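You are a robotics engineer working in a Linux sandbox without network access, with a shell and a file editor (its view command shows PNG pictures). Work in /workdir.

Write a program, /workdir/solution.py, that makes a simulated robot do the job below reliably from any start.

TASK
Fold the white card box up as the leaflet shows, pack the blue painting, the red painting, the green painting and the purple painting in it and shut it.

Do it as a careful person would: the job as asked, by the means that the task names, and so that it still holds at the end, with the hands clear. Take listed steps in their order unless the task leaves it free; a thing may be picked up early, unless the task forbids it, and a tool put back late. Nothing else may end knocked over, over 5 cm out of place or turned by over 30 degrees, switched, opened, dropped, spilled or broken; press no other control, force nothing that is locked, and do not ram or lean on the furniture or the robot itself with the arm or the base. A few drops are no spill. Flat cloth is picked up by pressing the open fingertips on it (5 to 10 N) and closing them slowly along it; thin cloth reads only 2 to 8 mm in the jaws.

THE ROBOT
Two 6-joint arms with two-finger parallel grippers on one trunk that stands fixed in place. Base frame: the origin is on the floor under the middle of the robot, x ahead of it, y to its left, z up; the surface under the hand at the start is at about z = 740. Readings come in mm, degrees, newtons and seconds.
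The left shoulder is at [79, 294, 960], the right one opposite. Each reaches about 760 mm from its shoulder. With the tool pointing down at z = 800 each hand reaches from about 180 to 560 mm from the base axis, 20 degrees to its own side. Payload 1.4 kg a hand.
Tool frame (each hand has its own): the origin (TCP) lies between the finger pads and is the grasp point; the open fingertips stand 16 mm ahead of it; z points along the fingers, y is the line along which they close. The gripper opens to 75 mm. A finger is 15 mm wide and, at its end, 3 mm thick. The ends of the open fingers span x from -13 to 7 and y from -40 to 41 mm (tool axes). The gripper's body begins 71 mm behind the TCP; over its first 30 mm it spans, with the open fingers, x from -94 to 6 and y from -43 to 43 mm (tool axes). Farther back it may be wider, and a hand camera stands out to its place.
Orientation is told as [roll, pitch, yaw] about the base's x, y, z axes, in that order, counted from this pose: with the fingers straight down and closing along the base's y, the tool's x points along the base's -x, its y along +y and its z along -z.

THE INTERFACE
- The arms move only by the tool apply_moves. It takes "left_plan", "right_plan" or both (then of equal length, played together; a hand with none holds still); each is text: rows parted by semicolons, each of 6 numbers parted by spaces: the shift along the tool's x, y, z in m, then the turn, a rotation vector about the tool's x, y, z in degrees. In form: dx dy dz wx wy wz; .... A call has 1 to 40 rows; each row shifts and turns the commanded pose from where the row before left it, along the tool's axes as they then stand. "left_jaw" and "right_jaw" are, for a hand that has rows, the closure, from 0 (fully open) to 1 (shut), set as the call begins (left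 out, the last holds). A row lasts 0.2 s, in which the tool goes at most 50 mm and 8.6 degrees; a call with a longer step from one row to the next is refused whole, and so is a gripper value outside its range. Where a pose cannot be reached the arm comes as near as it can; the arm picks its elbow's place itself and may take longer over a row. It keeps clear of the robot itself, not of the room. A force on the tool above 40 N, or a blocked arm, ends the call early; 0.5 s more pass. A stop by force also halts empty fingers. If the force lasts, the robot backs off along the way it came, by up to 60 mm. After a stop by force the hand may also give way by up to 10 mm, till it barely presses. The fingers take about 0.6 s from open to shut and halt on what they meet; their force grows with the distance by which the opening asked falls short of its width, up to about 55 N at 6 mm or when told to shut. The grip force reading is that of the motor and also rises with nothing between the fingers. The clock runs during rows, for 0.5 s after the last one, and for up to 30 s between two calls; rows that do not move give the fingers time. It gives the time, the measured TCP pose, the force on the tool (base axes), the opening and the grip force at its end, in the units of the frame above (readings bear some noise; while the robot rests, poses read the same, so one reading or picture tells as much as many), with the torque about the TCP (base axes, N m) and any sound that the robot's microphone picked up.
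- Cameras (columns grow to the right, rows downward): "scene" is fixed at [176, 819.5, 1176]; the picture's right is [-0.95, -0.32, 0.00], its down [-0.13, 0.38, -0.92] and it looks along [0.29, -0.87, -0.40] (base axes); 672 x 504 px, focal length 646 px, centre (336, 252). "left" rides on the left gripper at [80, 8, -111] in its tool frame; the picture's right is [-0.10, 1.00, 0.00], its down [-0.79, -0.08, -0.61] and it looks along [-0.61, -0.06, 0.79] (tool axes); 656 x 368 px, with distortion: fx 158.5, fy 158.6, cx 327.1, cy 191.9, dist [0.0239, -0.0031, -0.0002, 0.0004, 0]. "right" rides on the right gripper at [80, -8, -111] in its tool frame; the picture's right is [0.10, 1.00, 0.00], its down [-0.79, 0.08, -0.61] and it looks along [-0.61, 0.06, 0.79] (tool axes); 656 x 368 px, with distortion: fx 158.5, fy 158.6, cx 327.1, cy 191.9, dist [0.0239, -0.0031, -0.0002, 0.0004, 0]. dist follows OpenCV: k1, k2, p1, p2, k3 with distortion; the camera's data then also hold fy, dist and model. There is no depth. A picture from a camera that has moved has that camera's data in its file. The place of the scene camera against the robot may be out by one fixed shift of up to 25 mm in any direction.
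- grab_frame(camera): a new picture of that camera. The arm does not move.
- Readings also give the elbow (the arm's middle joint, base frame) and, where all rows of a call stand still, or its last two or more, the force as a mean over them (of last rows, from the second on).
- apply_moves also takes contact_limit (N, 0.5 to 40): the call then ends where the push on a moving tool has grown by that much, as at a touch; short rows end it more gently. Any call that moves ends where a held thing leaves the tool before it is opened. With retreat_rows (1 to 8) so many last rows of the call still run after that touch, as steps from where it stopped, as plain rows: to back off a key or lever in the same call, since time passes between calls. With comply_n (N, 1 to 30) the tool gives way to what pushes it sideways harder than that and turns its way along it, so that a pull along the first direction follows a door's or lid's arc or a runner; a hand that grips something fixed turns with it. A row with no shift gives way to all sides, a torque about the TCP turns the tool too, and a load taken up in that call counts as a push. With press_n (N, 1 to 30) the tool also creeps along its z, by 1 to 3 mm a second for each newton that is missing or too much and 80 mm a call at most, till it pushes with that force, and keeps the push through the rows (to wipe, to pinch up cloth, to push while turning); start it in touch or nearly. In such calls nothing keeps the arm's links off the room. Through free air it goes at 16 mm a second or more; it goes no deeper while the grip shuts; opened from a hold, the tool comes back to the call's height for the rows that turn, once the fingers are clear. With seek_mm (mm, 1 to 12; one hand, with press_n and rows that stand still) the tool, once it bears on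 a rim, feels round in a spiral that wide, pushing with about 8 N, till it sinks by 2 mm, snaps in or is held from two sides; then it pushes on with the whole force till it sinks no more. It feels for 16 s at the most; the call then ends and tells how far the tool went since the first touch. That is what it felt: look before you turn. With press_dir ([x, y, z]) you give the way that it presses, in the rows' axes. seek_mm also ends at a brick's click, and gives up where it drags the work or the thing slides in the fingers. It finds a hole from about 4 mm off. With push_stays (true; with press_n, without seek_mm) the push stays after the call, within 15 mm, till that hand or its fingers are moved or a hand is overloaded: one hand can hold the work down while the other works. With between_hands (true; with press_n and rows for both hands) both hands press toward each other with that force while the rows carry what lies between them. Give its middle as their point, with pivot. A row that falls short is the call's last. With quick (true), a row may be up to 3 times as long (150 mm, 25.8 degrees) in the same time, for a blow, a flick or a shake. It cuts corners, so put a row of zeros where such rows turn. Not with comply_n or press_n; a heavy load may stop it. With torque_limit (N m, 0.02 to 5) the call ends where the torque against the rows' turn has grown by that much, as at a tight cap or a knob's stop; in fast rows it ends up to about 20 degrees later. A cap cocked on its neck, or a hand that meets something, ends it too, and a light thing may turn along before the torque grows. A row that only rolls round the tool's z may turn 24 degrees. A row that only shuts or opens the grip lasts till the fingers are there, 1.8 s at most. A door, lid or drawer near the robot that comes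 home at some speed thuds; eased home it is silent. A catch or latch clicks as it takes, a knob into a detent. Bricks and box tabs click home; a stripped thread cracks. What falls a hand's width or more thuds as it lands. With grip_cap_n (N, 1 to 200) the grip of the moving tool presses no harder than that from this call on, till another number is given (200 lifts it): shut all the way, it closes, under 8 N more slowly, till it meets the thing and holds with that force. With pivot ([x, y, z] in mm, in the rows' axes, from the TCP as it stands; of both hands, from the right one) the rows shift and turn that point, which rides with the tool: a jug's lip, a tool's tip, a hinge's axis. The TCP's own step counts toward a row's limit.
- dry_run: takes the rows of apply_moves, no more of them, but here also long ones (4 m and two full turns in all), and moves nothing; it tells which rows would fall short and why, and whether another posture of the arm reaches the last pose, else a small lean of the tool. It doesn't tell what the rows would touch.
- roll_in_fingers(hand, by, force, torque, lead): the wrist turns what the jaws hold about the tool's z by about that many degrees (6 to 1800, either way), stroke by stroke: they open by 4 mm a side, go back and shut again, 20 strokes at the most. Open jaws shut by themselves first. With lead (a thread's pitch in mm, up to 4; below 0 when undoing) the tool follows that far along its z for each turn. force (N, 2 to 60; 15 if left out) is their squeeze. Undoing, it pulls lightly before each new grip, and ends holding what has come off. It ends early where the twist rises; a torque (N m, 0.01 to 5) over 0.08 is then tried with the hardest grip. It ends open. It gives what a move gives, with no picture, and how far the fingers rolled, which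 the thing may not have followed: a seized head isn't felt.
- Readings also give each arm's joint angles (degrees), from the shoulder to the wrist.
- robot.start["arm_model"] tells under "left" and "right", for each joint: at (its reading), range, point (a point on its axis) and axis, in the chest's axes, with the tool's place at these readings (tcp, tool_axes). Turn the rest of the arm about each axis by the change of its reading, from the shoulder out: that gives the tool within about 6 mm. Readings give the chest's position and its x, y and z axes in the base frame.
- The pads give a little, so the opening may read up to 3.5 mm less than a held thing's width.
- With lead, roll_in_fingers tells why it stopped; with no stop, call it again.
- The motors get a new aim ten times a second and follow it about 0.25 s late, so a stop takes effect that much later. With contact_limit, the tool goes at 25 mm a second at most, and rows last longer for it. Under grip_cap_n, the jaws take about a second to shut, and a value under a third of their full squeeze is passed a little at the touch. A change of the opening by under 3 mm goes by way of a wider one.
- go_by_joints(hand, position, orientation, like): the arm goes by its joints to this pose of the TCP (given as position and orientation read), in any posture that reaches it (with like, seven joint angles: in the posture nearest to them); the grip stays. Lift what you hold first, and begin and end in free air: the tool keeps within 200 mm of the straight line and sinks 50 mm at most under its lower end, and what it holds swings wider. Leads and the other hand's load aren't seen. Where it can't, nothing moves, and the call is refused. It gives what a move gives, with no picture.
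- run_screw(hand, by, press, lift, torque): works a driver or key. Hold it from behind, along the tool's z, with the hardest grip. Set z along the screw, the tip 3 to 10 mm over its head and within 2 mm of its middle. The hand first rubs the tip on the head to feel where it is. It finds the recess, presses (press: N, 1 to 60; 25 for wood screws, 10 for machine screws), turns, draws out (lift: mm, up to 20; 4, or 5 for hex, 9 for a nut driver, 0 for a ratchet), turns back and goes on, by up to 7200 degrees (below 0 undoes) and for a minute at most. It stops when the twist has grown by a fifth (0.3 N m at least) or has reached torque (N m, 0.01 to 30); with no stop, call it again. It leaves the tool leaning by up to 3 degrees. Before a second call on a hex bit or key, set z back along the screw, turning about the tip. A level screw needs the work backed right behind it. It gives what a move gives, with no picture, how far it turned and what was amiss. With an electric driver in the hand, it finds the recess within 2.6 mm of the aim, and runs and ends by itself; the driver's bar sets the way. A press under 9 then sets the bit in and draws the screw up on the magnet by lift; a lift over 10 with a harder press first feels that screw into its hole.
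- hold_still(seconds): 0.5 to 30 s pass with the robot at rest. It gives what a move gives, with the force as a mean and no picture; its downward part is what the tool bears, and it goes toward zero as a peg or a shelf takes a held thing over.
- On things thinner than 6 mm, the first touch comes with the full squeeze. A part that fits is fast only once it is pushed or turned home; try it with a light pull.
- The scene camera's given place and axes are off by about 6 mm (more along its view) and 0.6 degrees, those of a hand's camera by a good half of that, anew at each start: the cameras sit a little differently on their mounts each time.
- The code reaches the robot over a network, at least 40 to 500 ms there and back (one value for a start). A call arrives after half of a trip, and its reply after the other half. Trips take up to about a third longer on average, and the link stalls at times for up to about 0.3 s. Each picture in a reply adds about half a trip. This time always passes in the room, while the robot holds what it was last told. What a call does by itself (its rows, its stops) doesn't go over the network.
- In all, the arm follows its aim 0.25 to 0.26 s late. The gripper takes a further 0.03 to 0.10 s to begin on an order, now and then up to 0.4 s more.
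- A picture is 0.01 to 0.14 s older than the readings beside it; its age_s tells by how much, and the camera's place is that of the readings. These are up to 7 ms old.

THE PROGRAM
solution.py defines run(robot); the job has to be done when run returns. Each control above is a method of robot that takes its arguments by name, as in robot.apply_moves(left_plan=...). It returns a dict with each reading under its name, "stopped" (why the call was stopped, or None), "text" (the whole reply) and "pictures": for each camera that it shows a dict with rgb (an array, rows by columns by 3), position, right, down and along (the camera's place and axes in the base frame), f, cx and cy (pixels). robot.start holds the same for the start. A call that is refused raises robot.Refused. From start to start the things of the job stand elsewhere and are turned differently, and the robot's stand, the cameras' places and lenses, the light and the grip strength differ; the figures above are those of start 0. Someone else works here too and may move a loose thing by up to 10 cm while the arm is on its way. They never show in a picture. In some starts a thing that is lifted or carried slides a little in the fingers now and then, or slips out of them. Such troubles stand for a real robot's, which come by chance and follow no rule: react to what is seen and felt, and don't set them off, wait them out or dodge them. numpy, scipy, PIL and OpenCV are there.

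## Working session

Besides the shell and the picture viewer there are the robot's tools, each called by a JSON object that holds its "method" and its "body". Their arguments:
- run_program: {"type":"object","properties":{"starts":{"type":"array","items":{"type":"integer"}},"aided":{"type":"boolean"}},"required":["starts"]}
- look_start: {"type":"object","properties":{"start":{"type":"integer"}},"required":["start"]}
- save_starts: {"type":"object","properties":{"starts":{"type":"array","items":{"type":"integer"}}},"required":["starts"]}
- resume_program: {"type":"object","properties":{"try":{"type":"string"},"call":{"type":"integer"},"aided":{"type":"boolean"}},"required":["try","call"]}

Start 0 reads:
time_s: 0.0
left_position: [347.8, 191.2, 952.4]
left_orientation: [0.2, -0.6, 0.1]
left_wrist_force: [0.5, 0.0, -0.8]
left_torque: [-0.04, -0.02, 0.02]
left_gripper_width: 75.1
left_finger_force: 0.2
left_joint angles: [18.3, 16.6, 0.0, 91.7, 71.2, 90.4, 18.4]
left_elbow: [150.8, 269.9, 1212.8]
right_position: [319.8, -95.1, 973.9]
right_orientation: [-0.2, -0.2, 0.3]
right_wrist_force: [-0.8, -0.2, -0.3]
right_torque: [0.03, -0.02, -0.01]
right_gripper_width: 75.1
right_finger_force: 0.0
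right_joint angles: [34.2, 20.9, 0.0, 81.0, 78.0, 90.3, 33.9]
right_elbow: [155.1, -236.0, 1207.0]
chest position: [0.1, 0.1, 960.1]
chest axes: [[1.0, -0.0002, 0.0], [0.0002, 1.0, 0.0], [0.0, 0.0, 1.0]]
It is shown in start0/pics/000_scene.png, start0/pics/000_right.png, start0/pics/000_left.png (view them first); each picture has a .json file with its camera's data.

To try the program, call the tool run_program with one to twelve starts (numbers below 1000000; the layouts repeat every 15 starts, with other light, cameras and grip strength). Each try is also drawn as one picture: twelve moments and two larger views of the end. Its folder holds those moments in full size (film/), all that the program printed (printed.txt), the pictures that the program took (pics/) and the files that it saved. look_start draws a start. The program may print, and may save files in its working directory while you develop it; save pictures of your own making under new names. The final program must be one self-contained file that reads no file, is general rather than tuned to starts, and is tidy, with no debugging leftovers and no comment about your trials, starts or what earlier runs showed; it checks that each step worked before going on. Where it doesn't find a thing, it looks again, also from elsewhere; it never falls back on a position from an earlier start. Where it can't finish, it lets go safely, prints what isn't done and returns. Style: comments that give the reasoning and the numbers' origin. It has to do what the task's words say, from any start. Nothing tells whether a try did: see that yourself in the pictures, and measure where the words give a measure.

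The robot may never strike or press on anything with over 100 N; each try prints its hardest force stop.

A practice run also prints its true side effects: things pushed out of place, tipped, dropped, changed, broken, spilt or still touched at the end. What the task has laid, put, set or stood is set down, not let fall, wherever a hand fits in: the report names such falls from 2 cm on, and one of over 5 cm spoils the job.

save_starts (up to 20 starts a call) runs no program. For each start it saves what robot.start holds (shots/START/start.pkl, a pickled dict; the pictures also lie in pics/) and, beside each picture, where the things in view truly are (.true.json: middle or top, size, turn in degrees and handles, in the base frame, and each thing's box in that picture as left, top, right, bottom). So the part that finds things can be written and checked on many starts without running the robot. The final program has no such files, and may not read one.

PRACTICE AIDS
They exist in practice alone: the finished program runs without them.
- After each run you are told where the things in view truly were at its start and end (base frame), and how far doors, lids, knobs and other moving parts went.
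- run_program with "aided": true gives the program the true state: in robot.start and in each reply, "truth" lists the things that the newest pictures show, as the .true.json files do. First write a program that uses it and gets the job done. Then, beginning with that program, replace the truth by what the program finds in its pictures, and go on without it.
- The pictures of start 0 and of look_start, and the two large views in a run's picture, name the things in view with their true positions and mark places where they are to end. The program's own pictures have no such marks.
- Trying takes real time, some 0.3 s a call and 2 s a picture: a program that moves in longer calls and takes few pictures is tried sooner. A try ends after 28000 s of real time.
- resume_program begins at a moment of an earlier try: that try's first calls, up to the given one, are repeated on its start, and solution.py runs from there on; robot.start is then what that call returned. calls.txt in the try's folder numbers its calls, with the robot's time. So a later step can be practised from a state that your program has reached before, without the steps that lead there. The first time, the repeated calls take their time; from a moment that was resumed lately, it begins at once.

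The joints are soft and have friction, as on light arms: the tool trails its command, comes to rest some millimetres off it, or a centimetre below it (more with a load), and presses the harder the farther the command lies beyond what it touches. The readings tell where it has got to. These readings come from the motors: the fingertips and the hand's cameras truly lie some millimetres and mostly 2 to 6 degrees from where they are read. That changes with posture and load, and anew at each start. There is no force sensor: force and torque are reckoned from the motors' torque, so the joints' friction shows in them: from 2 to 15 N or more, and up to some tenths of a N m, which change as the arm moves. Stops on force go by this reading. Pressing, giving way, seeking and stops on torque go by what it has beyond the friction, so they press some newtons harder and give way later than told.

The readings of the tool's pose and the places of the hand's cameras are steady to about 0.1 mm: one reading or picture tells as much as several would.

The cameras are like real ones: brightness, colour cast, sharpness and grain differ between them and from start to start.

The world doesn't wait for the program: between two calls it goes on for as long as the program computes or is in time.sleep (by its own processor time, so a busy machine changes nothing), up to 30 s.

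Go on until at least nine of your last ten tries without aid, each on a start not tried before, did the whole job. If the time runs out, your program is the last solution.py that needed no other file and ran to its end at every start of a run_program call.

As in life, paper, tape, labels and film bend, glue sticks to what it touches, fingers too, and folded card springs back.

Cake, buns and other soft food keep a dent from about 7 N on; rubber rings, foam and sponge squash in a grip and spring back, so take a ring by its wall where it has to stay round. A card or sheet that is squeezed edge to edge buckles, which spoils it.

```bash
cd /workdir; ls -laR . | head -50; cat start0/pics/*.json; nproc; free -g; python3 -c "import cv2, scipy, numpy; print(cv2.__version__, scipy.__version__, numpy.__version__)"
```

```text
.:
total 16
drwxr-xr-x  4 agent agent 4096 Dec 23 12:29 .
drwxr-xr-x 22 root  root  4096 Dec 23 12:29 ..
drwxr-xr-x  2 agent agent 4096 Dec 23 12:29 pics
drwxr-xr-x  3 agent agent 4096 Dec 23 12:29 start0

./pics:
total 8
drwxr-xr-x 2 agent agent 4096 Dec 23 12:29 .
drwxr-xr-x 4 agent agent 4096 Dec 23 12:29 ..

./start0:
total 12
drwxr-xr-x 3 agent agent 4096 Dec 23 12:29 .
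drwxr-xr-x 4 agent agent 4096 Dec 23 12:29 ..
drwxr-xr-x 2 agent agent 4096 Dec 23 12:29 pics

./start0/pics:
total 1148
drwxr-xr-x 2 agent agent   4096 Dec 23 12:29 .
drwxr-xr-x 3 agent agent   4096 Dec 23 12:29 ..
-rw-r--r-- 1 agent agent    274 Jan  1  1970 000_left.json
-rw-r--r-- 1 agent agent 329906 Jan  1  1970 000_left.png
-rw-r--r-- 1 agent agent    277 Jan  1  1970 000_right.json
-rw-r--r-- 1 agent agent 347439 Jan  1  1970 000_right.png
-rw-r--r-- 1 agent agent    197 Jan  1  1970 000_scene.json
-rw-r--r-- 1 agent agent 473945 Jan  1  1970 000_scene.png
{"position": [265.8, 199.1, 1061.4], "right": [0.0959, 0.9953, 0.0058], "down": [0.7806, -0.0788, 0.6201], "along": [0.6176, -0.055, -0.7845], "f": 158.5, "cx": 327.1, "cy": 191.9, "fy": 158.6, "dist": [0.0239, -0.0031, -0.0002, 0.0004, 0], "model": "radial", "age_s": 0.04}{"position": [238.8, -102.1, 1084.9], "right": [-0.1026, 0.9947, -0.0035], "down": [0.7845, 0.0832, 0.6145], "along": [0.6115, 0.0603, -0.7889], "f": 158.5, "cx": 327.1, "cy": 191.9, "fy": 158.6, "dist": [0.0239, -0.0031, -0.0002, 0.0004, 0], "model": "radial", "age_s": 0.048}{"position": [176.0, 819.5, 1176.0], "right": [-0.9469, -0.3216, 0.0], "down": [-0.1288, 0.3792, -0.9163], "along": [0.2947, -0.8676, -0.4005], "f": 646.1, "cx": 336.0, "cy": 252.0, "age_s": 0.072}2
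               total        used        free      shared  buff/cache   available
Mem:               3           0           3           0           0           3
Swap:              0           0           0
4.12.0 1.16.1 2.3.5
```

View /workdir/start0/pics/000_scene.png

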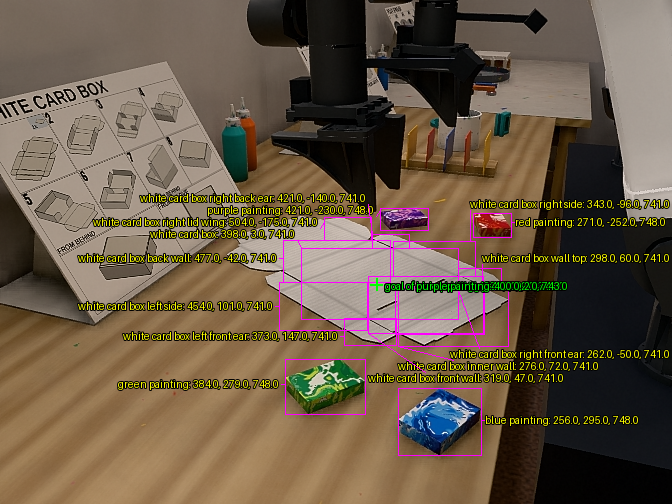

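View /workdir/start0/pics/000_right.png

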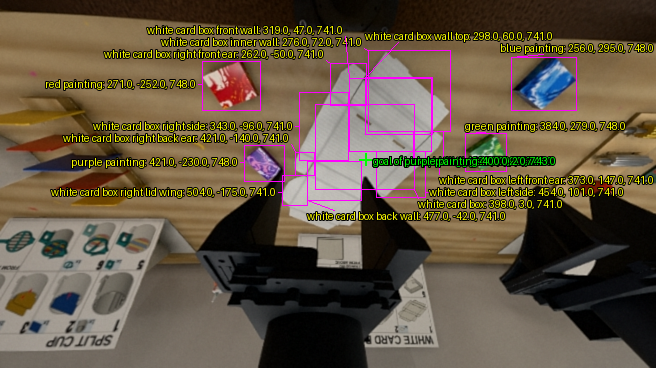

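View /workdir/start0/pics/000_left.png

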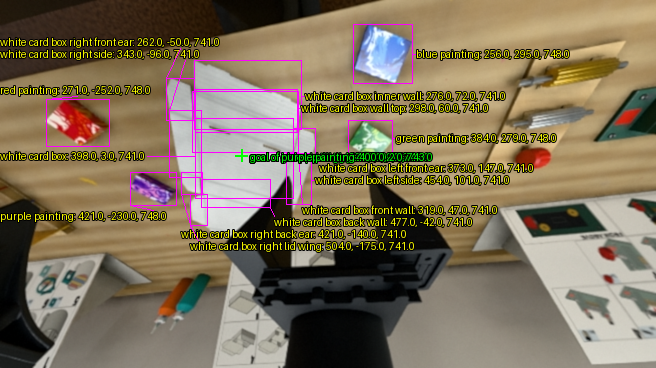

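{"method": "save_starts", "body": {"starts": [0,1,2,3,4,5,6,7,8,9,10,11,12,13,14]}}

```text
shots/0: start.pkl, pics/000_scene.true.json, pics/000_right.true.json, pics/000_left.true.json
shots/1: start.pkl, pics/000_scene.true.json, pics/000_right.true.json, pics/000_left.true.json
shots/2: start.pkl, pics/000_scene.true.json, pics/000_right.true.json, pics/000_left.true.json
shots/3: start.pkl, pics/000_scene.true.json, pics/000_right.true.json, pics/000_left.true.json
shots/4: start.pkl, pics/000_scene.true.json, pics/000_right.true.json, pics/000_left.true.json
shots/5: start.pkl, pics/000_scene.true.json, pics/000_right.true.json, pics/000_left.true.json
shots/6: start.pkl, pics/000_scene.true.json, pics/000_right.true.json, pics/000_left.true.json
shots/7: start.pkl, pics/000_scene.true.json, pics/000_right.true.json, pics/000_left.true.json
shots/8: start.pkl, pics/000_scene.true.json, pics/000_right.true.json, pics/000_left.true.json
shots/9: start.pkl, pics/000_scene.true.json, pics/000_right.true.json, pics/000_left.true.json
shots/10: start.pkl, pics/000_scene.true.json, pics/000_right.true.json, pics/000_left.true.json
shots/11: start.pkl, pics/000_scene.true.json, pics/000_right.true.json, pics/000_left.true.json
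shots/12: start.pkl, pics/000_scene.true.json, pics/000_right.true.json, pics/000_left.true.json
shots/13: start.pkl, pics/000_scene.true.json, pics/000_right.true.json, pics/000_left.true.json
shots/14: start.pkl, pics/000_scene.true.json, pics/000_right.true.json, pics/000_left.true.json
```

```bash
cd /workdir; ls shots/0 shots/0/pics; cat shots/0/pics/000_scene.true.json; echo; python3 -c "
import pickle
s=pickle.load(open('shots/0/start.pkl','rb'))
for k,v in s.items():
    if k=='pictures':
        for c,p in v.items(): print(c,{kk:(vv if kk!='rgb' else vv.shape) for kk,vv in p.items()})
    else: print(k,repr(v))
"
```

```text
shots/0:
pics
start.pkl

shots/0/pics:
000_left.json
000_left.png
000_left.true.json
000_right.json
000_right.png
000_right.true.json
000_scene.json
000_scene.png
000_scene.true.json
{"time_s": 0.0, "things": [{"name": "white card box", "centre": [398.0, 3.0, 741.0], "size": [183.0, 138.0, 3.0], "yaw": -119.0, "tilt": 0, "foot_top_z": [740.0, 743.0], "box": [301, 248, 458, 319]}, {"name": "blue painting", "centre": [256.0, 295.0, 748.0], "size": [70.0, 50.0, 16.0], "yaw": 66.0, "tilt": 0, "foot_top_z": [740.0, 756.0], "box": [398, 388, 481, 455]}, {"name": "white card box inside", "top": [400.0, 2.0, 743.0], "size": [156.0, 101.0], "yaw": -119.0}, {"name": "red painting", "centre": [271.0, -252.0, 748.0], "size": [70.0, 50.0, 16.0], "yaw": 109.0, "tilt": 0, "foot_top_z": [740.0, 756.0], "box": [473, 213, 511, 237]}, {"name": "green painting", "centre": [384.0, 279.0, 748.0], "size": [70.0, 50.0, 16.0], "yaw": -129.0, "tilt": 0, "foot_top_z": [740.0, 756.0], "box": [285, 359, 365, 414]}, {"name": "purple painting", "centre": [421.0, -230.0, 748.0], "size": [70.0, 50.0, 16.0], "yaw": -145.0, "tilt": 0, "foot_top_z": [740.0, 756.0], "box": [380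, 208, 428, 230]}, {"name": "white card box left front ear", "centre": [373.0, 147.0, 741.0], "handles": [[350.0, 149.0, 741.0]], "moves": "turns", "axis": [0.49, 0.87, 0.0], "pivot": [397.0, 134.0, 741.0], "now": -0.0, "shut_open": [90.0, 0.0], "box": [344, 318, 396, 345]}, {"name": "white card box right side", "centre": [343.0, -96.0, 741.0], "moves": "turns", "axis": [-0.87, 0.49, 0.0], "pivot": [353.0, -77.0, 741.0], "now": 0.0, "shut_open": [90.0, 0.0], "box": [393, 241, 475, 276]}, {"name": "white card box right front ear", "centre": [262.0, -50.0, 741.0], "handles": [[246.0, -36.0, 741.0]], "moves": "turns", "axis": [0.49, 0.87, 0.0], "pivot": [285.0, -64.0, 741.0], "now": -0.0, "shut_open": [90.0, 0.0], "box": [458, 268, 501, 290]}, {"name": "white card box left side", "centre": [454.0, 101.0, 741.0], "moves": "turns", "axis": [0.87, -0.49, 0.0], "pivot": [443.0, 83.0, 741.0], "now": 0.0, "shut_open": [90.0, 0.0], "box": [279, 282, 367, 330]}, {"name": "white card box inner wall", "centre": [276.0, 72.0, 741.0], "handles": [[265.0, 78.0, 741.0]], "moves": "turns", "axis": [0.49, 0.87, 0.0], "pivot": [295.0, 61.0, 741.0], "now": 0.0, "shut_open": [90.0, 0.0], "box": [398, 289, 508, 346]}, {"name": "white card box wall top", "centre": [298.0, 60.0, 741.0], "moves": "turns", "axis": [0.49, 0.87, 0.0], "pivot": [301.0, 58.0, 741.0], "now": -0.0, "shut_open": [90.0, 0.0], "box": [395, 287, 484, 334]}, {"name": "white card box right back ear", "centre": [421.0, -140.0, 741.0], "handles": [[439.0, -145.0, 741.0]], "moves": "turns", "axis": [-0.49, -0.87, 0.0], "pivot": [400.0, -129.0, 741.0], "now": 0.0, "shut_open": [90.0, 0.0], "box": [372, 234, 409, 248]}, {"name": "white card box front wall", "centre": [319.0, 47.0, 741.0], "moves": "turns", "axis": [0.49, 0.87, 0.0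], "pivot": [338.0, 37.0, 741.0], "now": -0.0, "shut_open": [90.0, 0.0], "box": [368, 276, 483, 333]}, {"name": "white card box back wall", "centre": [477.0, -42.0, 741.0], "moves": "turns", "axis": [-0.49, -0.87, 0.0], "pivot": [458.0, -31.0, 741.0], "now": -0.0, "shut_open": [90.0, 0.0], "box": [283, 240, 390, 282]}, {"name": "white card box right lid wing", "centre": [504.0, -175.0, 741.0], "handles": [[507.0, -189.0, 741.0]], "moves": "turns", "axis": [-0.87, 0.49, 0.0], "pivot": [509.0, -160.0, 741.0], "now": 0.0, "shut_open": [90.0, 0.0], "box": [324, 217, 371, 240]}]}
stopped None
text 'time_s: 0.0\nleft_position: [347.8, 191.2, 952.4]\nleft_orientation: [0.2, -0.6, 0.1]\nleft_wrist_force: [0.5, 0.0, -0.8]\nleft_torque: [-0.04, -0.02, 0.02]\nleft_gripper_width: 75.1\nleft_finger_force: 0.2\nleft_joint angles: [18.3, 16.6, 0.0, 91.7, 71.2, 90.4, 18.4]\nleft_elbow: [150.8, 269.9, 1212.8]\nright_position: [319.8, -95.1, 973.9]\nright_orientation: [-0.2, -0.2, 0.3]\nright_wrist_force: [-0.8, -0.2, -0.3]\nright_torque: [0.03, -0.02, -0.01]\nright_gripper_width: 75.1\nright_finger_force: 0.0\nright_joint angles: [34.2, 20.9, 0.0, 81.0, 78.0, 90.3, 33.9]\nright_elbow: [155.1, -236.0, 1207.0]\nchest position: [0.1, 0.1, 960.1]\nchest axes: [[1.0, -0.0002, 0.0], [0.0002, 1.0, 0.0], [0.0, 0.0, 1.0]]'
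time_s 0.0
left_position [347.8, 191.2, 952.4]
left_orientation [0.2, -0.6, 0.1]
left_wrist_force [0.5, 0.0, -0.8]
left_torque [-0.04, -0.02, 0.02]
left_gripper_width 75.1
left_finger_force 0.2
left_joint angles [18.3, 16.6, 0.0, 91.7, 71.2, 90.4, 18.4]
left_elbow [150.8, 269.9, 1212.8]
right_position [319.8, -95.1, 973.9]
right_orientation [-0.2, -0.2, 0.3]
right_wrist_force [-0.8, -0.2, -0.3]
right_torque [0.03, -0.02, -0.01]
right_gripper_width 75.1
right_finger_force 0.0
right_joint angles [34.2, 20.9, 0.0, 81.0, 78.0, 90.3, 33.9]
right_elbow [155.1, -236.0, 1207.0]
chest position [0.1, 0.1, 960.1]
chest axes [[1.0, -0.0002, 0.0], [0.0002, 1.0, 0.0], [0.0, 0.0, 1.0]]
scene {'position': array([ 176. ,  819.5, 1176. ]), 'right': array([-0.9469, -0.3216,  0.    ]), 'down': array([-0.1288,  0.3792, -0.9163]), 'along': array([ 0.2947, -0.8676, -0.4005]), 'f': 646.1, 'cx': 336.0, 'cy': 252.0, 'age_s': 0.072, 'rgb': (504, 672, 3)}
right {'position': array([ 238.8, -102.1, 1084.9]), 'right': array([-0.1026,  0.9947, -0.0035]), 'down': array([0.7845, 0.0832, 0.6145]), 'along': array([ 0.6115,  0.0603, -0.7889]), 'f': 158.5, 'cx': 327.1, 'cy': 191.9, 'fy': 158.6, 'dist': array([ 0.0239, -0.0031, -0.0002,  0.0004,  0.    ]), 'model': 'radial', 'age_s': 0.048, 'rgb': (368, 656, 3)}
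left {'position': array([ 265.8,  199.1, 1061.4]), 'right': array([0.0959, 0.9953, 0.0058]), 'down': array([ 0.7806, -0.0788,  0.6201]), 'along': array([ 0.6176, -0.055 , -0.7845]), 'f': 158.5, 'cx': 327.1, 'cy': 191.9, 'fy': 158.6, 'dist': array([ 0.0239, -0.0031, -0.0002,  0.0004,  0.    ]), 'model': 'radial', 'age_s': 0.04, 'rgb': (368, 656, 3)}
arm_model {'left': {'at': [18.34, 16.61, 0.0, 91.71, 71.16, 90.42, 18.41], 'range': [[-148.0, 173.0], [-88.0, 118.0], [0.0, 0.0], [2.0, 175.0], [-88.0, 88.0], [2.0, 178.0], [-118.0, 118.0]], 'point': [[60.0, 300.0, -40.9], [79.0, 293.7, 0.0], [79.0, 293.7, 0.0], [150.6, 269.9, 253.0], [389.3, 190.8, 232.9], [427.4, 178.2, 159.3], [390.3, 190.8, 123.6]], 'axis': [[0.0, 0.0, -1.0], [0.3146, 0.9492, 0.0], [0.0, 0.0, 0.0], [0.3146, 0.9492, 0.0], [0.3146, 0.9492, 0.0], [0.9492, -0.3146, 0.0091], [-0.0109, -0.0041, 0.9999]], 'slides': [False, False, False, False, False, False, False], 'tcp': [347.7, 191.3, -7.8], 'tool_axes': [[-0.9999, -0.0013, -0.0109], [-0.0014, 1.0, 0.004], [0.0109, 0.0041, -0.9999]]}, 'right': {'at': [34.17, 20.94, 0.0, 81.03, 77.96, 90.28, 33.89], 'range': [[-148.0, 173.0], [-88.0, 118.0], [0.0, 0.0], [2.0, 175.0], [-88.0, 88.0], [2.0, 178.0], [-118.0, 118.0]], 'point': [[60.0, -300.0, -40.9], [76.5, -288.7, 0.0], [76.5, -288.7, 0.0], [154.6, -235.8, 246.6], [363.2, -94.2, 254.4], [396.0, -72.0, 180.5], [363.4, -94.3, 145.1]], 'axis': [[0.0, 0.0, 1.0], [-0.5616, 0.8274, 0.0], [0.0, 0.0, 0.0], [-0.5616, 0.8274, 0.0], [-0.5616, 0.8274, 0.0], [-0.8274, -0.5616, -0.0011], [0.0037, -0.0034, -1.0]], 'slides': [False, False, False, False, False, False, False], 'tcp': [319.9, -94.9, 14.0], 'tool_axes': [[-1.0, -0.0048, -0.0037], [-0.0048, 1.0, -0.0035], [0.0037, -0.0034, -1.0]]}}
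```

```bash
cd /workdir; python3 -c "
from PIL import Image
im=Image.open('shots/0/pics/000_scene.png'); 
im.crop((0,50,260,330)).resize((1300,1400),Image.LANCZOS).save('/tmp/a.png')
W=Image.new('RGB',(672*3,504*2))
for i in range(6):
    W.paste(Image.open(f'shots/{i}/pics/000_scene.png'),((i%3)*672,(i//3)*504))
W.save('/tmp/b.png')
"
```

```text
(no output)
```

View /tmp/a.png

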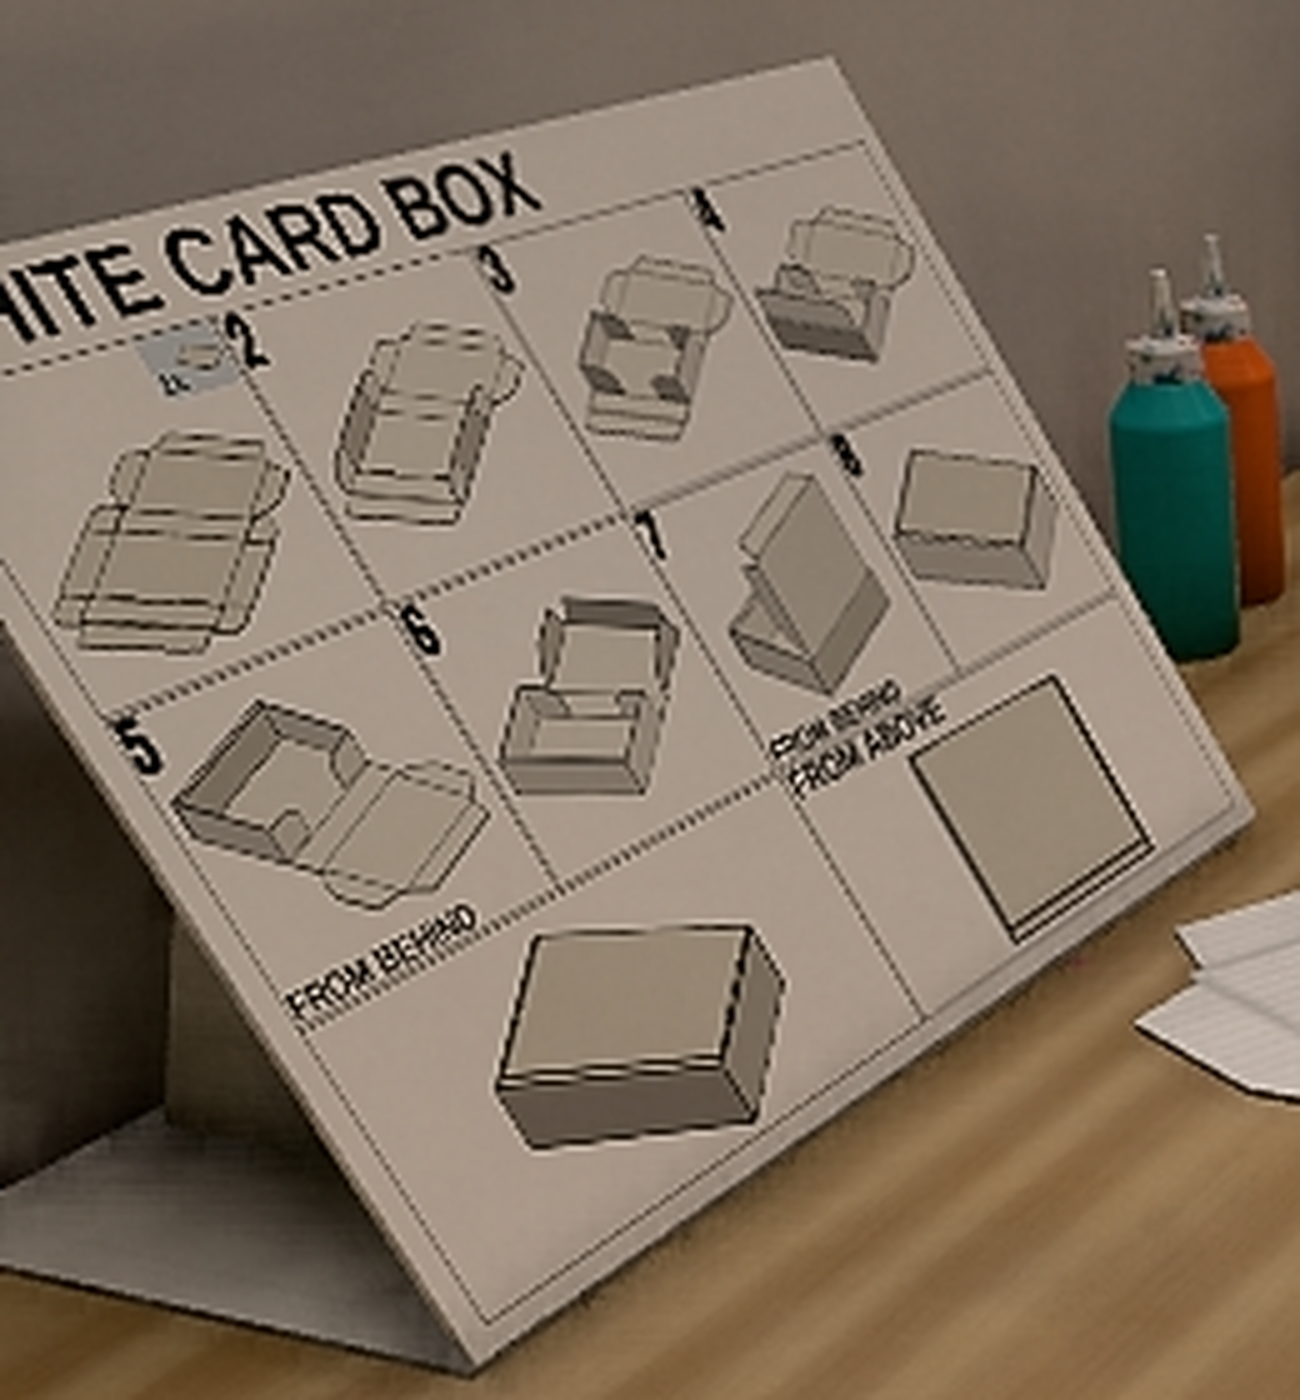

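View /tmp/b.png

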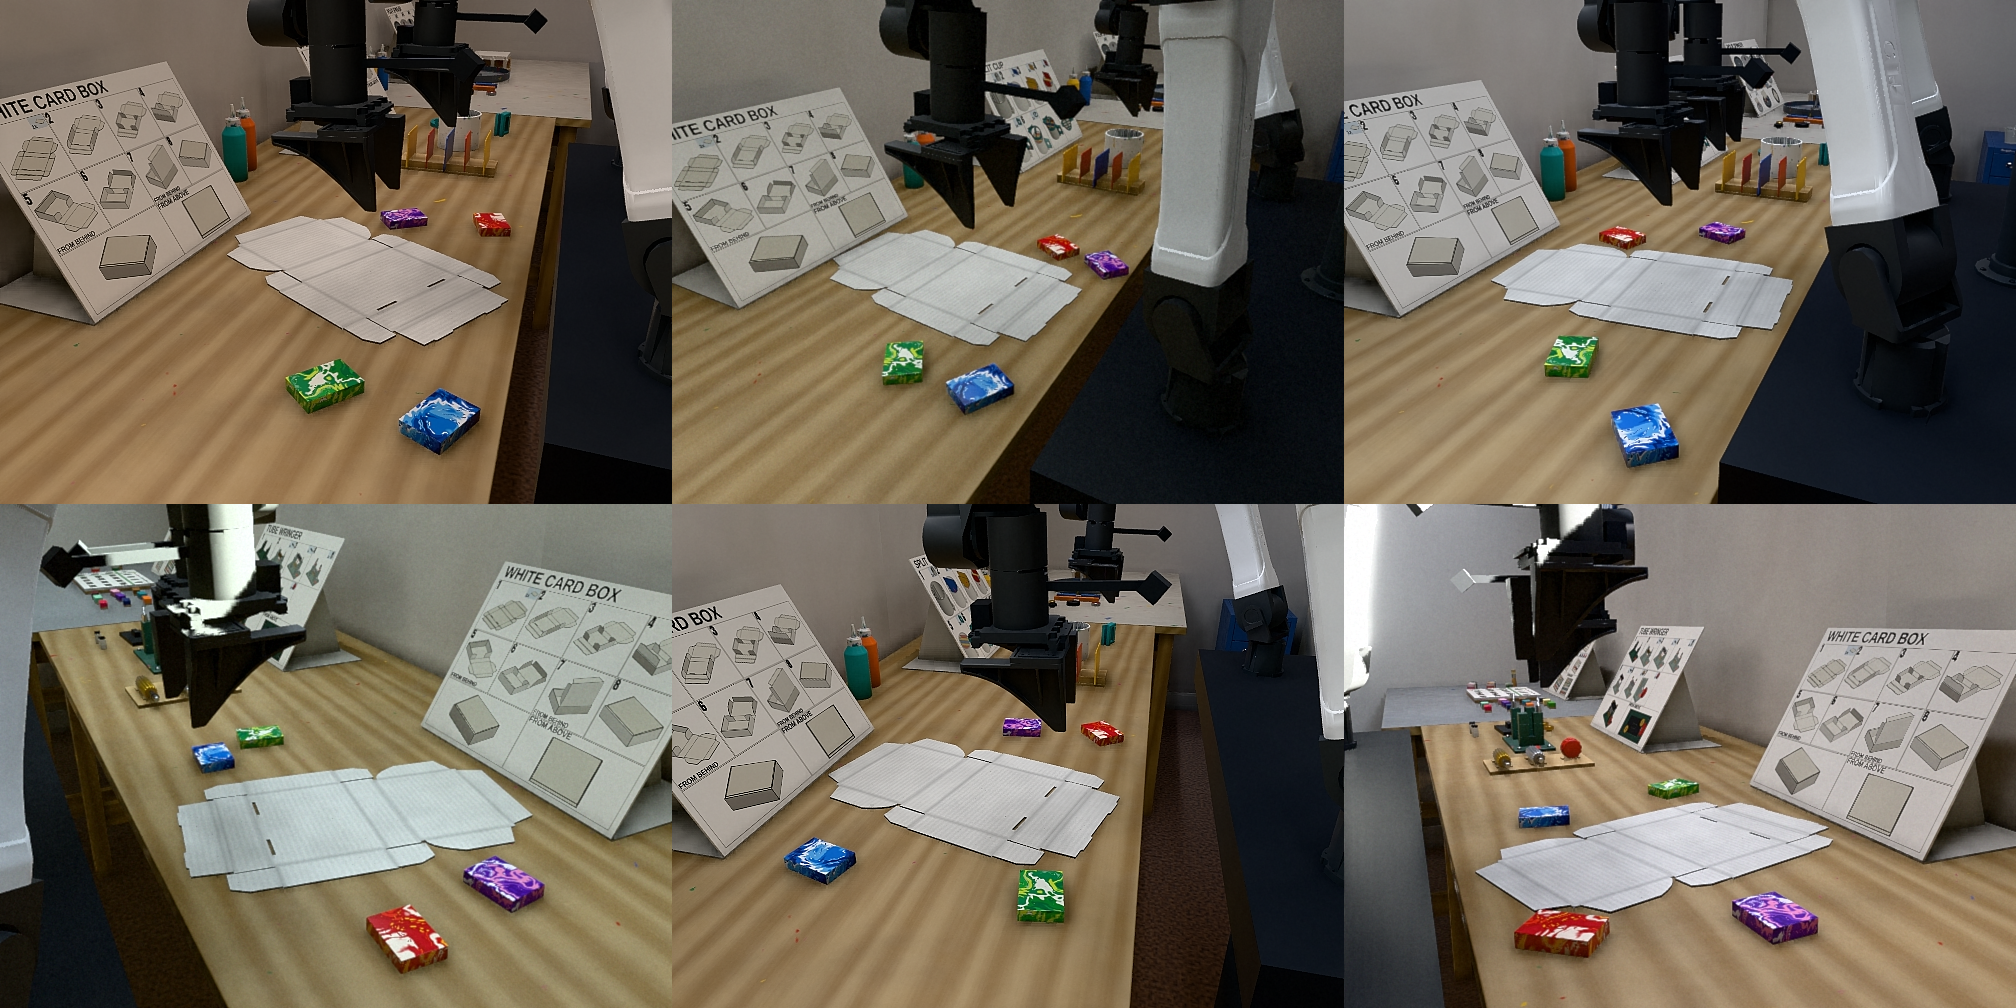

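```bash
cd /workdir; python3 -c "
from PIL import Image
W=Image.new('RGB',(672*3,504*3))
for i in range(9):
    W.paste(Image.open(f'shots/{i+6}/pics/000_scene.png'),((i%3)*672,(i//3)*504))
W.save('/tmp/b.png')
import json,pickle
for i in range(15):
    T={}
    for c in ['scene','left','right']:
        for t in json.load(open(f'shots/{i}/pics/000_{c}.true.json'))['things']: T[t['name']]=t
    s=pickle.load(open(f'shots/{i}/start.pkl','rb'))
    b=T['white card box']
    print(i,b['centre'],b['size'],b['yaw'],'inside',T.get('white card box inside',{}).get('size'),T.get('white card box inside',{}).get('top'),[(n[0],T[n]['centre'],T[n]['yaw'],T[n]['size']) for n in T if 'painting' in n])
    print('    ',s['left_position'],s['right_position'],s['chest position'],s['pictures']['scene']['position'],s['pictures']['scene']['f'], s['arm_model']['left']['point'][0], s['arm_model']['right']['point'][0])
"
```

```text
0 [398.0, 3.0, 741.0] [183.0, 138.0, 3.0] -119.0 inside [156.0, 101.0] [400.0, 2.0, 743.0] [('b', [256.0, 295.0, 748.0], 66.0, [70.0, 50.0, 16.0]), ('r', [271.0, -252.0, 748.0], 109.0, [70.0, 50.0, 16.0]), ('g', [384.0, 279.0, 748.0], -129.0, [70.0, 50.0, 16.0]), ('p', [421.0, -230.0, 748.0], -145.0, [70.0, 50.0, 16.0])]
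     [347.8, 191.2, 952.4] [319.8, -95.1, 973.9] [0.1, 0.1, 960.1] [ 176.   819.5 1176. ] 646.1 [60.0, 300.0, -40.9] [60.0, -300.0, -40.9]
1 [468.0, 44.0, 741.0] [183.0, 138.0, 3.0] -95.0 inside [156.0, 101.0] [469.0, 44.0, 743.0] [('b', [317.0, 265.0, 748.0], 61.0, [70.0, 50.0, 16.0]), ('r', [397.0, -142.0, 748.0], -30.0, [70.0, 50.0, 16.0]), ('g', [434.0, 270.0, 748.0], 126.0, [70.0, 50.0, 16.0]), ('p', [292.0, -118.0, 748.0], 140.0, [70.0, 50.0, 16.0])]
     [314.1, 236.1, 984.3] [354.1, -482.0, 952.2] [0.1, -0.0, 960.0] [  28.9  691.7 1203.8] 539.1 [60.0, 300.0, -40.9] [60.0, -300.0, -40.9]
2 [390.0, -61.0, 741.0] [183.0, 138.0, 3.0] -87.0 inside [156.0, 101.0] [391.0, -61.0, 743.0] [('b', [284.0, 289.0, 748.0], -51.0, [70.0, 50.0, 16.0]), ('r', [556.0, -216.0, 748.0], -18.0, [70.0, 50.0, 16.0]), ('g', [424.0, 185.0, 748.0], -72.0, [70.0, 50.0, 16.0]), ('p', [401.0, -311.0, 748.0], -20.0, [70.0, 50.0, 16.0])]
     [316.1, 104.8, 952.9] [352.7, -176.5, 952.2] [-0.1, 0.2, 960.0] [  51.6  769.1 1145.3] 652.0 [60.0, 300.0, -40.9] [60.0, -300.0, -40.9]
3 [447.0, 105.0, 741.0] [183.0, 138.0, 3.0] -101.0 inside [156.0, 101.0] [449.0, 105.0, 743.0] [('b', [394.0, 340.0, 748.0], -95.0, [70.0, 50.0, 16.0]), ('r', [424.0, -153.0, 748.0], 87.0, [70.0, 50.0, 16.0]), ('g', [486.0, 383.0, 748.0], 168.0, [70.0, 50.0, 16.0]), ('p', [565.0, -125.0, 748.0], -82.0, [70.0, 50.0, 16.0])]
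     [323.4, 222.3, 951.1] [271.3, -20.6, 975.5] [0.2, -0.1, 960.1] [ 129.9 -584.9 1180.2] 690.8 [60.0, 300.0, -40.9] [60.0, -300.0, -40.9]
4 [458.0, 53.0, 741.0] [183.0, 138.0, 3.0] -105.0 inside [156.0, 101.0] [459.0, 53.0, 743.0] [('b', [628.0, 266.0, 748.0], 165.0, [70.0, 50.0, 16.0]), ('r', [329.0, -209.0, 748.0], -53.0, [70.0, 50.0, 16.0]), ('g', [352.0, 265.0, 748.0], 101.0, [70.0, 50.0, 16.0]), ('p', [478.0, -201.0, 748.0], 9.0, [70.0, 50.0, 16.0])]
     [344.9, 192.0, 952.5] [344.6, -501.3, 953.1] [0.1, -0.0, 959.9] [ 279.2  753.8 1178. ] 567.5 [60.0, 300.0, -40.9] [60.0, -300.0, -40.9]
5 [501.0, 82.0, 741.0] [183.0, 138.0, 3.0] 108.0 inside [156.0, 101.0] [500.0, 82.0, 743.0] [('b', [330.0, 240.0, 748.0], 169.0, [70.0, 50.0, 16.0]), ('r', [273.0, -139.0, 748.0], 142.0, [70.0, 50.0, 16.0]), ('g', [559.0, 318.0, 748.0], 19.0, [70.0, 50.0, 16.0]), ('p', [463.0, -183.0, 748.0], -85.0, [70.0, 50.0, 16.0])]
     [328.7, 219.6, 952.9] [264.8, -63.0, 1003.4] [-0.1, -0.0, 960.1] [ 151.5 -723.  1032.3] 692.4 [60.0, 300.0, -40.9] [60.0, -300.0, -40.9]
6 [467.0, -80.0, 741.0] [183.0, 138.0, 3.0] -57.0 inside [156.0, 101.0] [468.0, -79.0, 743.0] [('b', [434.0, 198.0, 748.0], 174.0, [70.0, 50.0, 16.0]), ('r', [338.0, -288.0, 748.0], 157.0, [70.0, 50.0, 16.0]), ('g', [305.0, 204.0, 748.0], -74.0, [70.0, 50.0, 16.0]), ('p', [558.0, -308.0, 748.0], 132.0, [70.0, 50.0, 16.0])]
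     [312.6, 108.7, 952.6] [353.2, -176.0, 952.3] [-0.0, -0.1, 960.0] [ 262.9 -858.2 1049.3] 692.4 [60.0, 300.0, -40.9] [60.0, -300.0, -40.9]
7 [393.0, 11.0, 741.0] [183.0, 138.0, 3.0] -110.0 inside [156.0, 101.0] [395.0, 11.0, 743.0] [('b', [491.0, 309.0, 748.0], -37.0, [70.0, 50.0, 16.0]), ('r', [422.0, -237.0, 748.0], 59.0, [70.0, 50.0, 16.0]), ('g', [634.0, 142.0, 748.0], -37.0, [70.0, 50.0, 16.0]), ('p', [321.0, -185.0, 748.0], 87.0, [70.0, 50.0, 16.0])]
     [252.7, 101.0, 1008.8] [312.2, -120.0, 978.6] [-0.1, -0.2, 959.8] [ 138.3  801.2 1093.5] 692.4 [60.0, 300.0, -40.9] [60.0, -300.0, -40.9]
8 [465.0, 70.0, 741.0] [183.0, 138.0, 3.0] -79.0 inside [156.0, 101.0] [467.0, 70.0, 743.0] [('b', [616.0, 289.0, 748.0], 116.0, [70.0, 50.0, 16.0]), ('r', [475.0, -248.0, 748.0], 107.0, [70.0, 50.0, 16.0]), ('g', [414.0, 404.0, 748.0], 158.0, [70.0, 50.0, 16.0]), ('p', [424.0, -136.0, 748.0], -13.0, [70.0, 50.0, 16.0])]
     [315.1, 237.9, 951.5] [268.9, -52.3, 952.5] [-0.0, -0.1, 960.1] [   5.5 -986.3 1138.2] 692.4 [60.0, 300.0, -40.9] [60.0, -300.0, -40.9]
9 [470.0, -21.0, 741.0] [183.0, 138.0, 3.0] -124.0 inside [156.0, 101.0] [471.0, -22.0, 743.0] [('b', [395.0, 325.0, 748.0], -26.0, [70.0, 50.0, 16.0]), ('r', [350.0, -296.0, 748.0], -84.0, [70.0, 50.0, 16.0]), ('g', [451.0, 218.0, 748.0], 0.0, [70.0, 50.0, 16.0]), ('p', [579.0, -347.0, 748.0], -142.0, [70.0, 50.0, 16.0])]
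     [359.2, 159.5, 952.5] [311.3, -117.1, 952.2] [-0.0, 0.1, 960.0] [   5.3  687.3 1192.3] 642.4 [60.0, 300.0, -40.9] [60.0, -300.0, -40.9]
10 [409.0, -18.0, 741.0] [183.0, 138.0, 3.0] -79.0 inside [156.0, 101.0] [410.0, -17.0, 743.0] [('b', [331.0, 164.0, 748.0], 169.0, [70.0, 50.0, 16.0]), ('r', [345.0, -243.0, 748.0], -155.0, [70.0, 50.0, 16.0]), ('g', [403.0, 275.0, 748.0], -48.0, [70.0, 50.0, 16.0]), ('p', [489.0, -228.0, 748.0], 155.0, [70.0, 50.0, 16.0])]
     [304.3, 140.0, 994.2] [343.9, -194.1, 952.2] [-0.1, -0.0, 960.1] [ 159.5 1125.4 1282.6] 692.4 [60.0, 300.0, -40.9] [60.0, -300.0, -40.9]
11 [419.0, 59.0, 741.0] [183.0, 138.0, 3.0] -93.0 inside [156.0, 101.0] [421.0, 59.0, 743.0] [('b', [480.0, 423.0, 748.0], 13.0, [70.0, 50.0, 16.0]), ('r', [381.0, -156.0, 748.0], -24.0, [70.0, 50.0, 16.0]), ('g', [660.0, 245.0, 748.0], 160.0, [70.0, 50.0, 16.0]), ('p', [558.0, -181.0, 748.0], 65.0, [70.0, 50.0, 16.0])]
     [358.4, 216.2, 951.5] [282.9, -429.4, 994.9] [-0.0, -0.1, 960.0] [ -17.3  729.1 1198.6] 652.0 [60.0, 300.0, -40.9] [60.0, -300.0, -40.9]
12 [409.0, -47.0, 741.0] [183.0, 138.0, 3.0] -87.0 inside [156.0, 101.0] [411.0, -47.0, 743.0] [('b', [384.0, 156.0, 748.0], -102.0, [70.0, 50.0, 16.0]), ('r', [397.0, -256.0, 748.0], -43.0, [70.0, 50.0, 16.0]), ('g', [569.0, 176.0, 748.0], 149.0, [70.0, 50.0, 16.0]), ('p', [515.0, -259.0, 748.0], -26.0, [70.0, 50.0, 16.0])]
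     [259.1, 90.2, 1002.5] [382.2, -233.5, 952.2] [0.1, -0.1, 959.9] [ 268.1 -779.2 1140.6] 612.9 [60.0, 300.0, -40.9] [60.0, -300.0, -40.9]
13 [405.0, -11.0, 741.0] [183.0, 138.0, 3.0] -105.0 inside [156.0, 101.0] [407.0, -11.0, 743.0] [('b', [413.0, 195.0, 748.0], -118.0, [70.0, 50.0, 16.0]), ('r', [397.0, -276.0, 748.0], 41.0, [70.0, 50.0, 16.0]), ('g', [638.0, 208.0, 748.0], 61.0, [70.0, 50.0, 16.0]), ('p', [588.0, -276.0, 748.0], 140.0, [70.0, 50.0, 16.0])]
     [314.1, 118.5, 976.2] [297.3, -149.0, 1023.0] [-0.1, 0.2, 960.0] [ 249.7 -803.7 1083.3] 661.7 [60.0, 300.0, -40.9] [60.0, -300.0, -40.9]
14 [401.0, 11.0, 741.0] [183.0, 138.0, 3.0] -97.0 inside [156.0, 101.0] [403.0, 11.0, 743.0] [('b', [395.0, 281.0, 748.0], -84.0, [70.0, 50.0, 16.0]), ('r', [284.0, -218.0, 748.0], -170.0, [70.0, 50.0, 16.0]), ('g', [282.0, 236.0, 748.0], 124.0, [70.0, 50.0, 16.0]), ('p', [444.0, -189.0, 748.0], -126.0, [70.0, 50.0, 16.0])]
     [347.2, 185.4, 951.9] [310.2, -120.2, 952.2] [-0.0, -0.0, 959.8] [   66.4 -1061.5  1263.7] 692.4 [60.0, 300.0, -40.9] [60.0, -300.0, -40.9]
```

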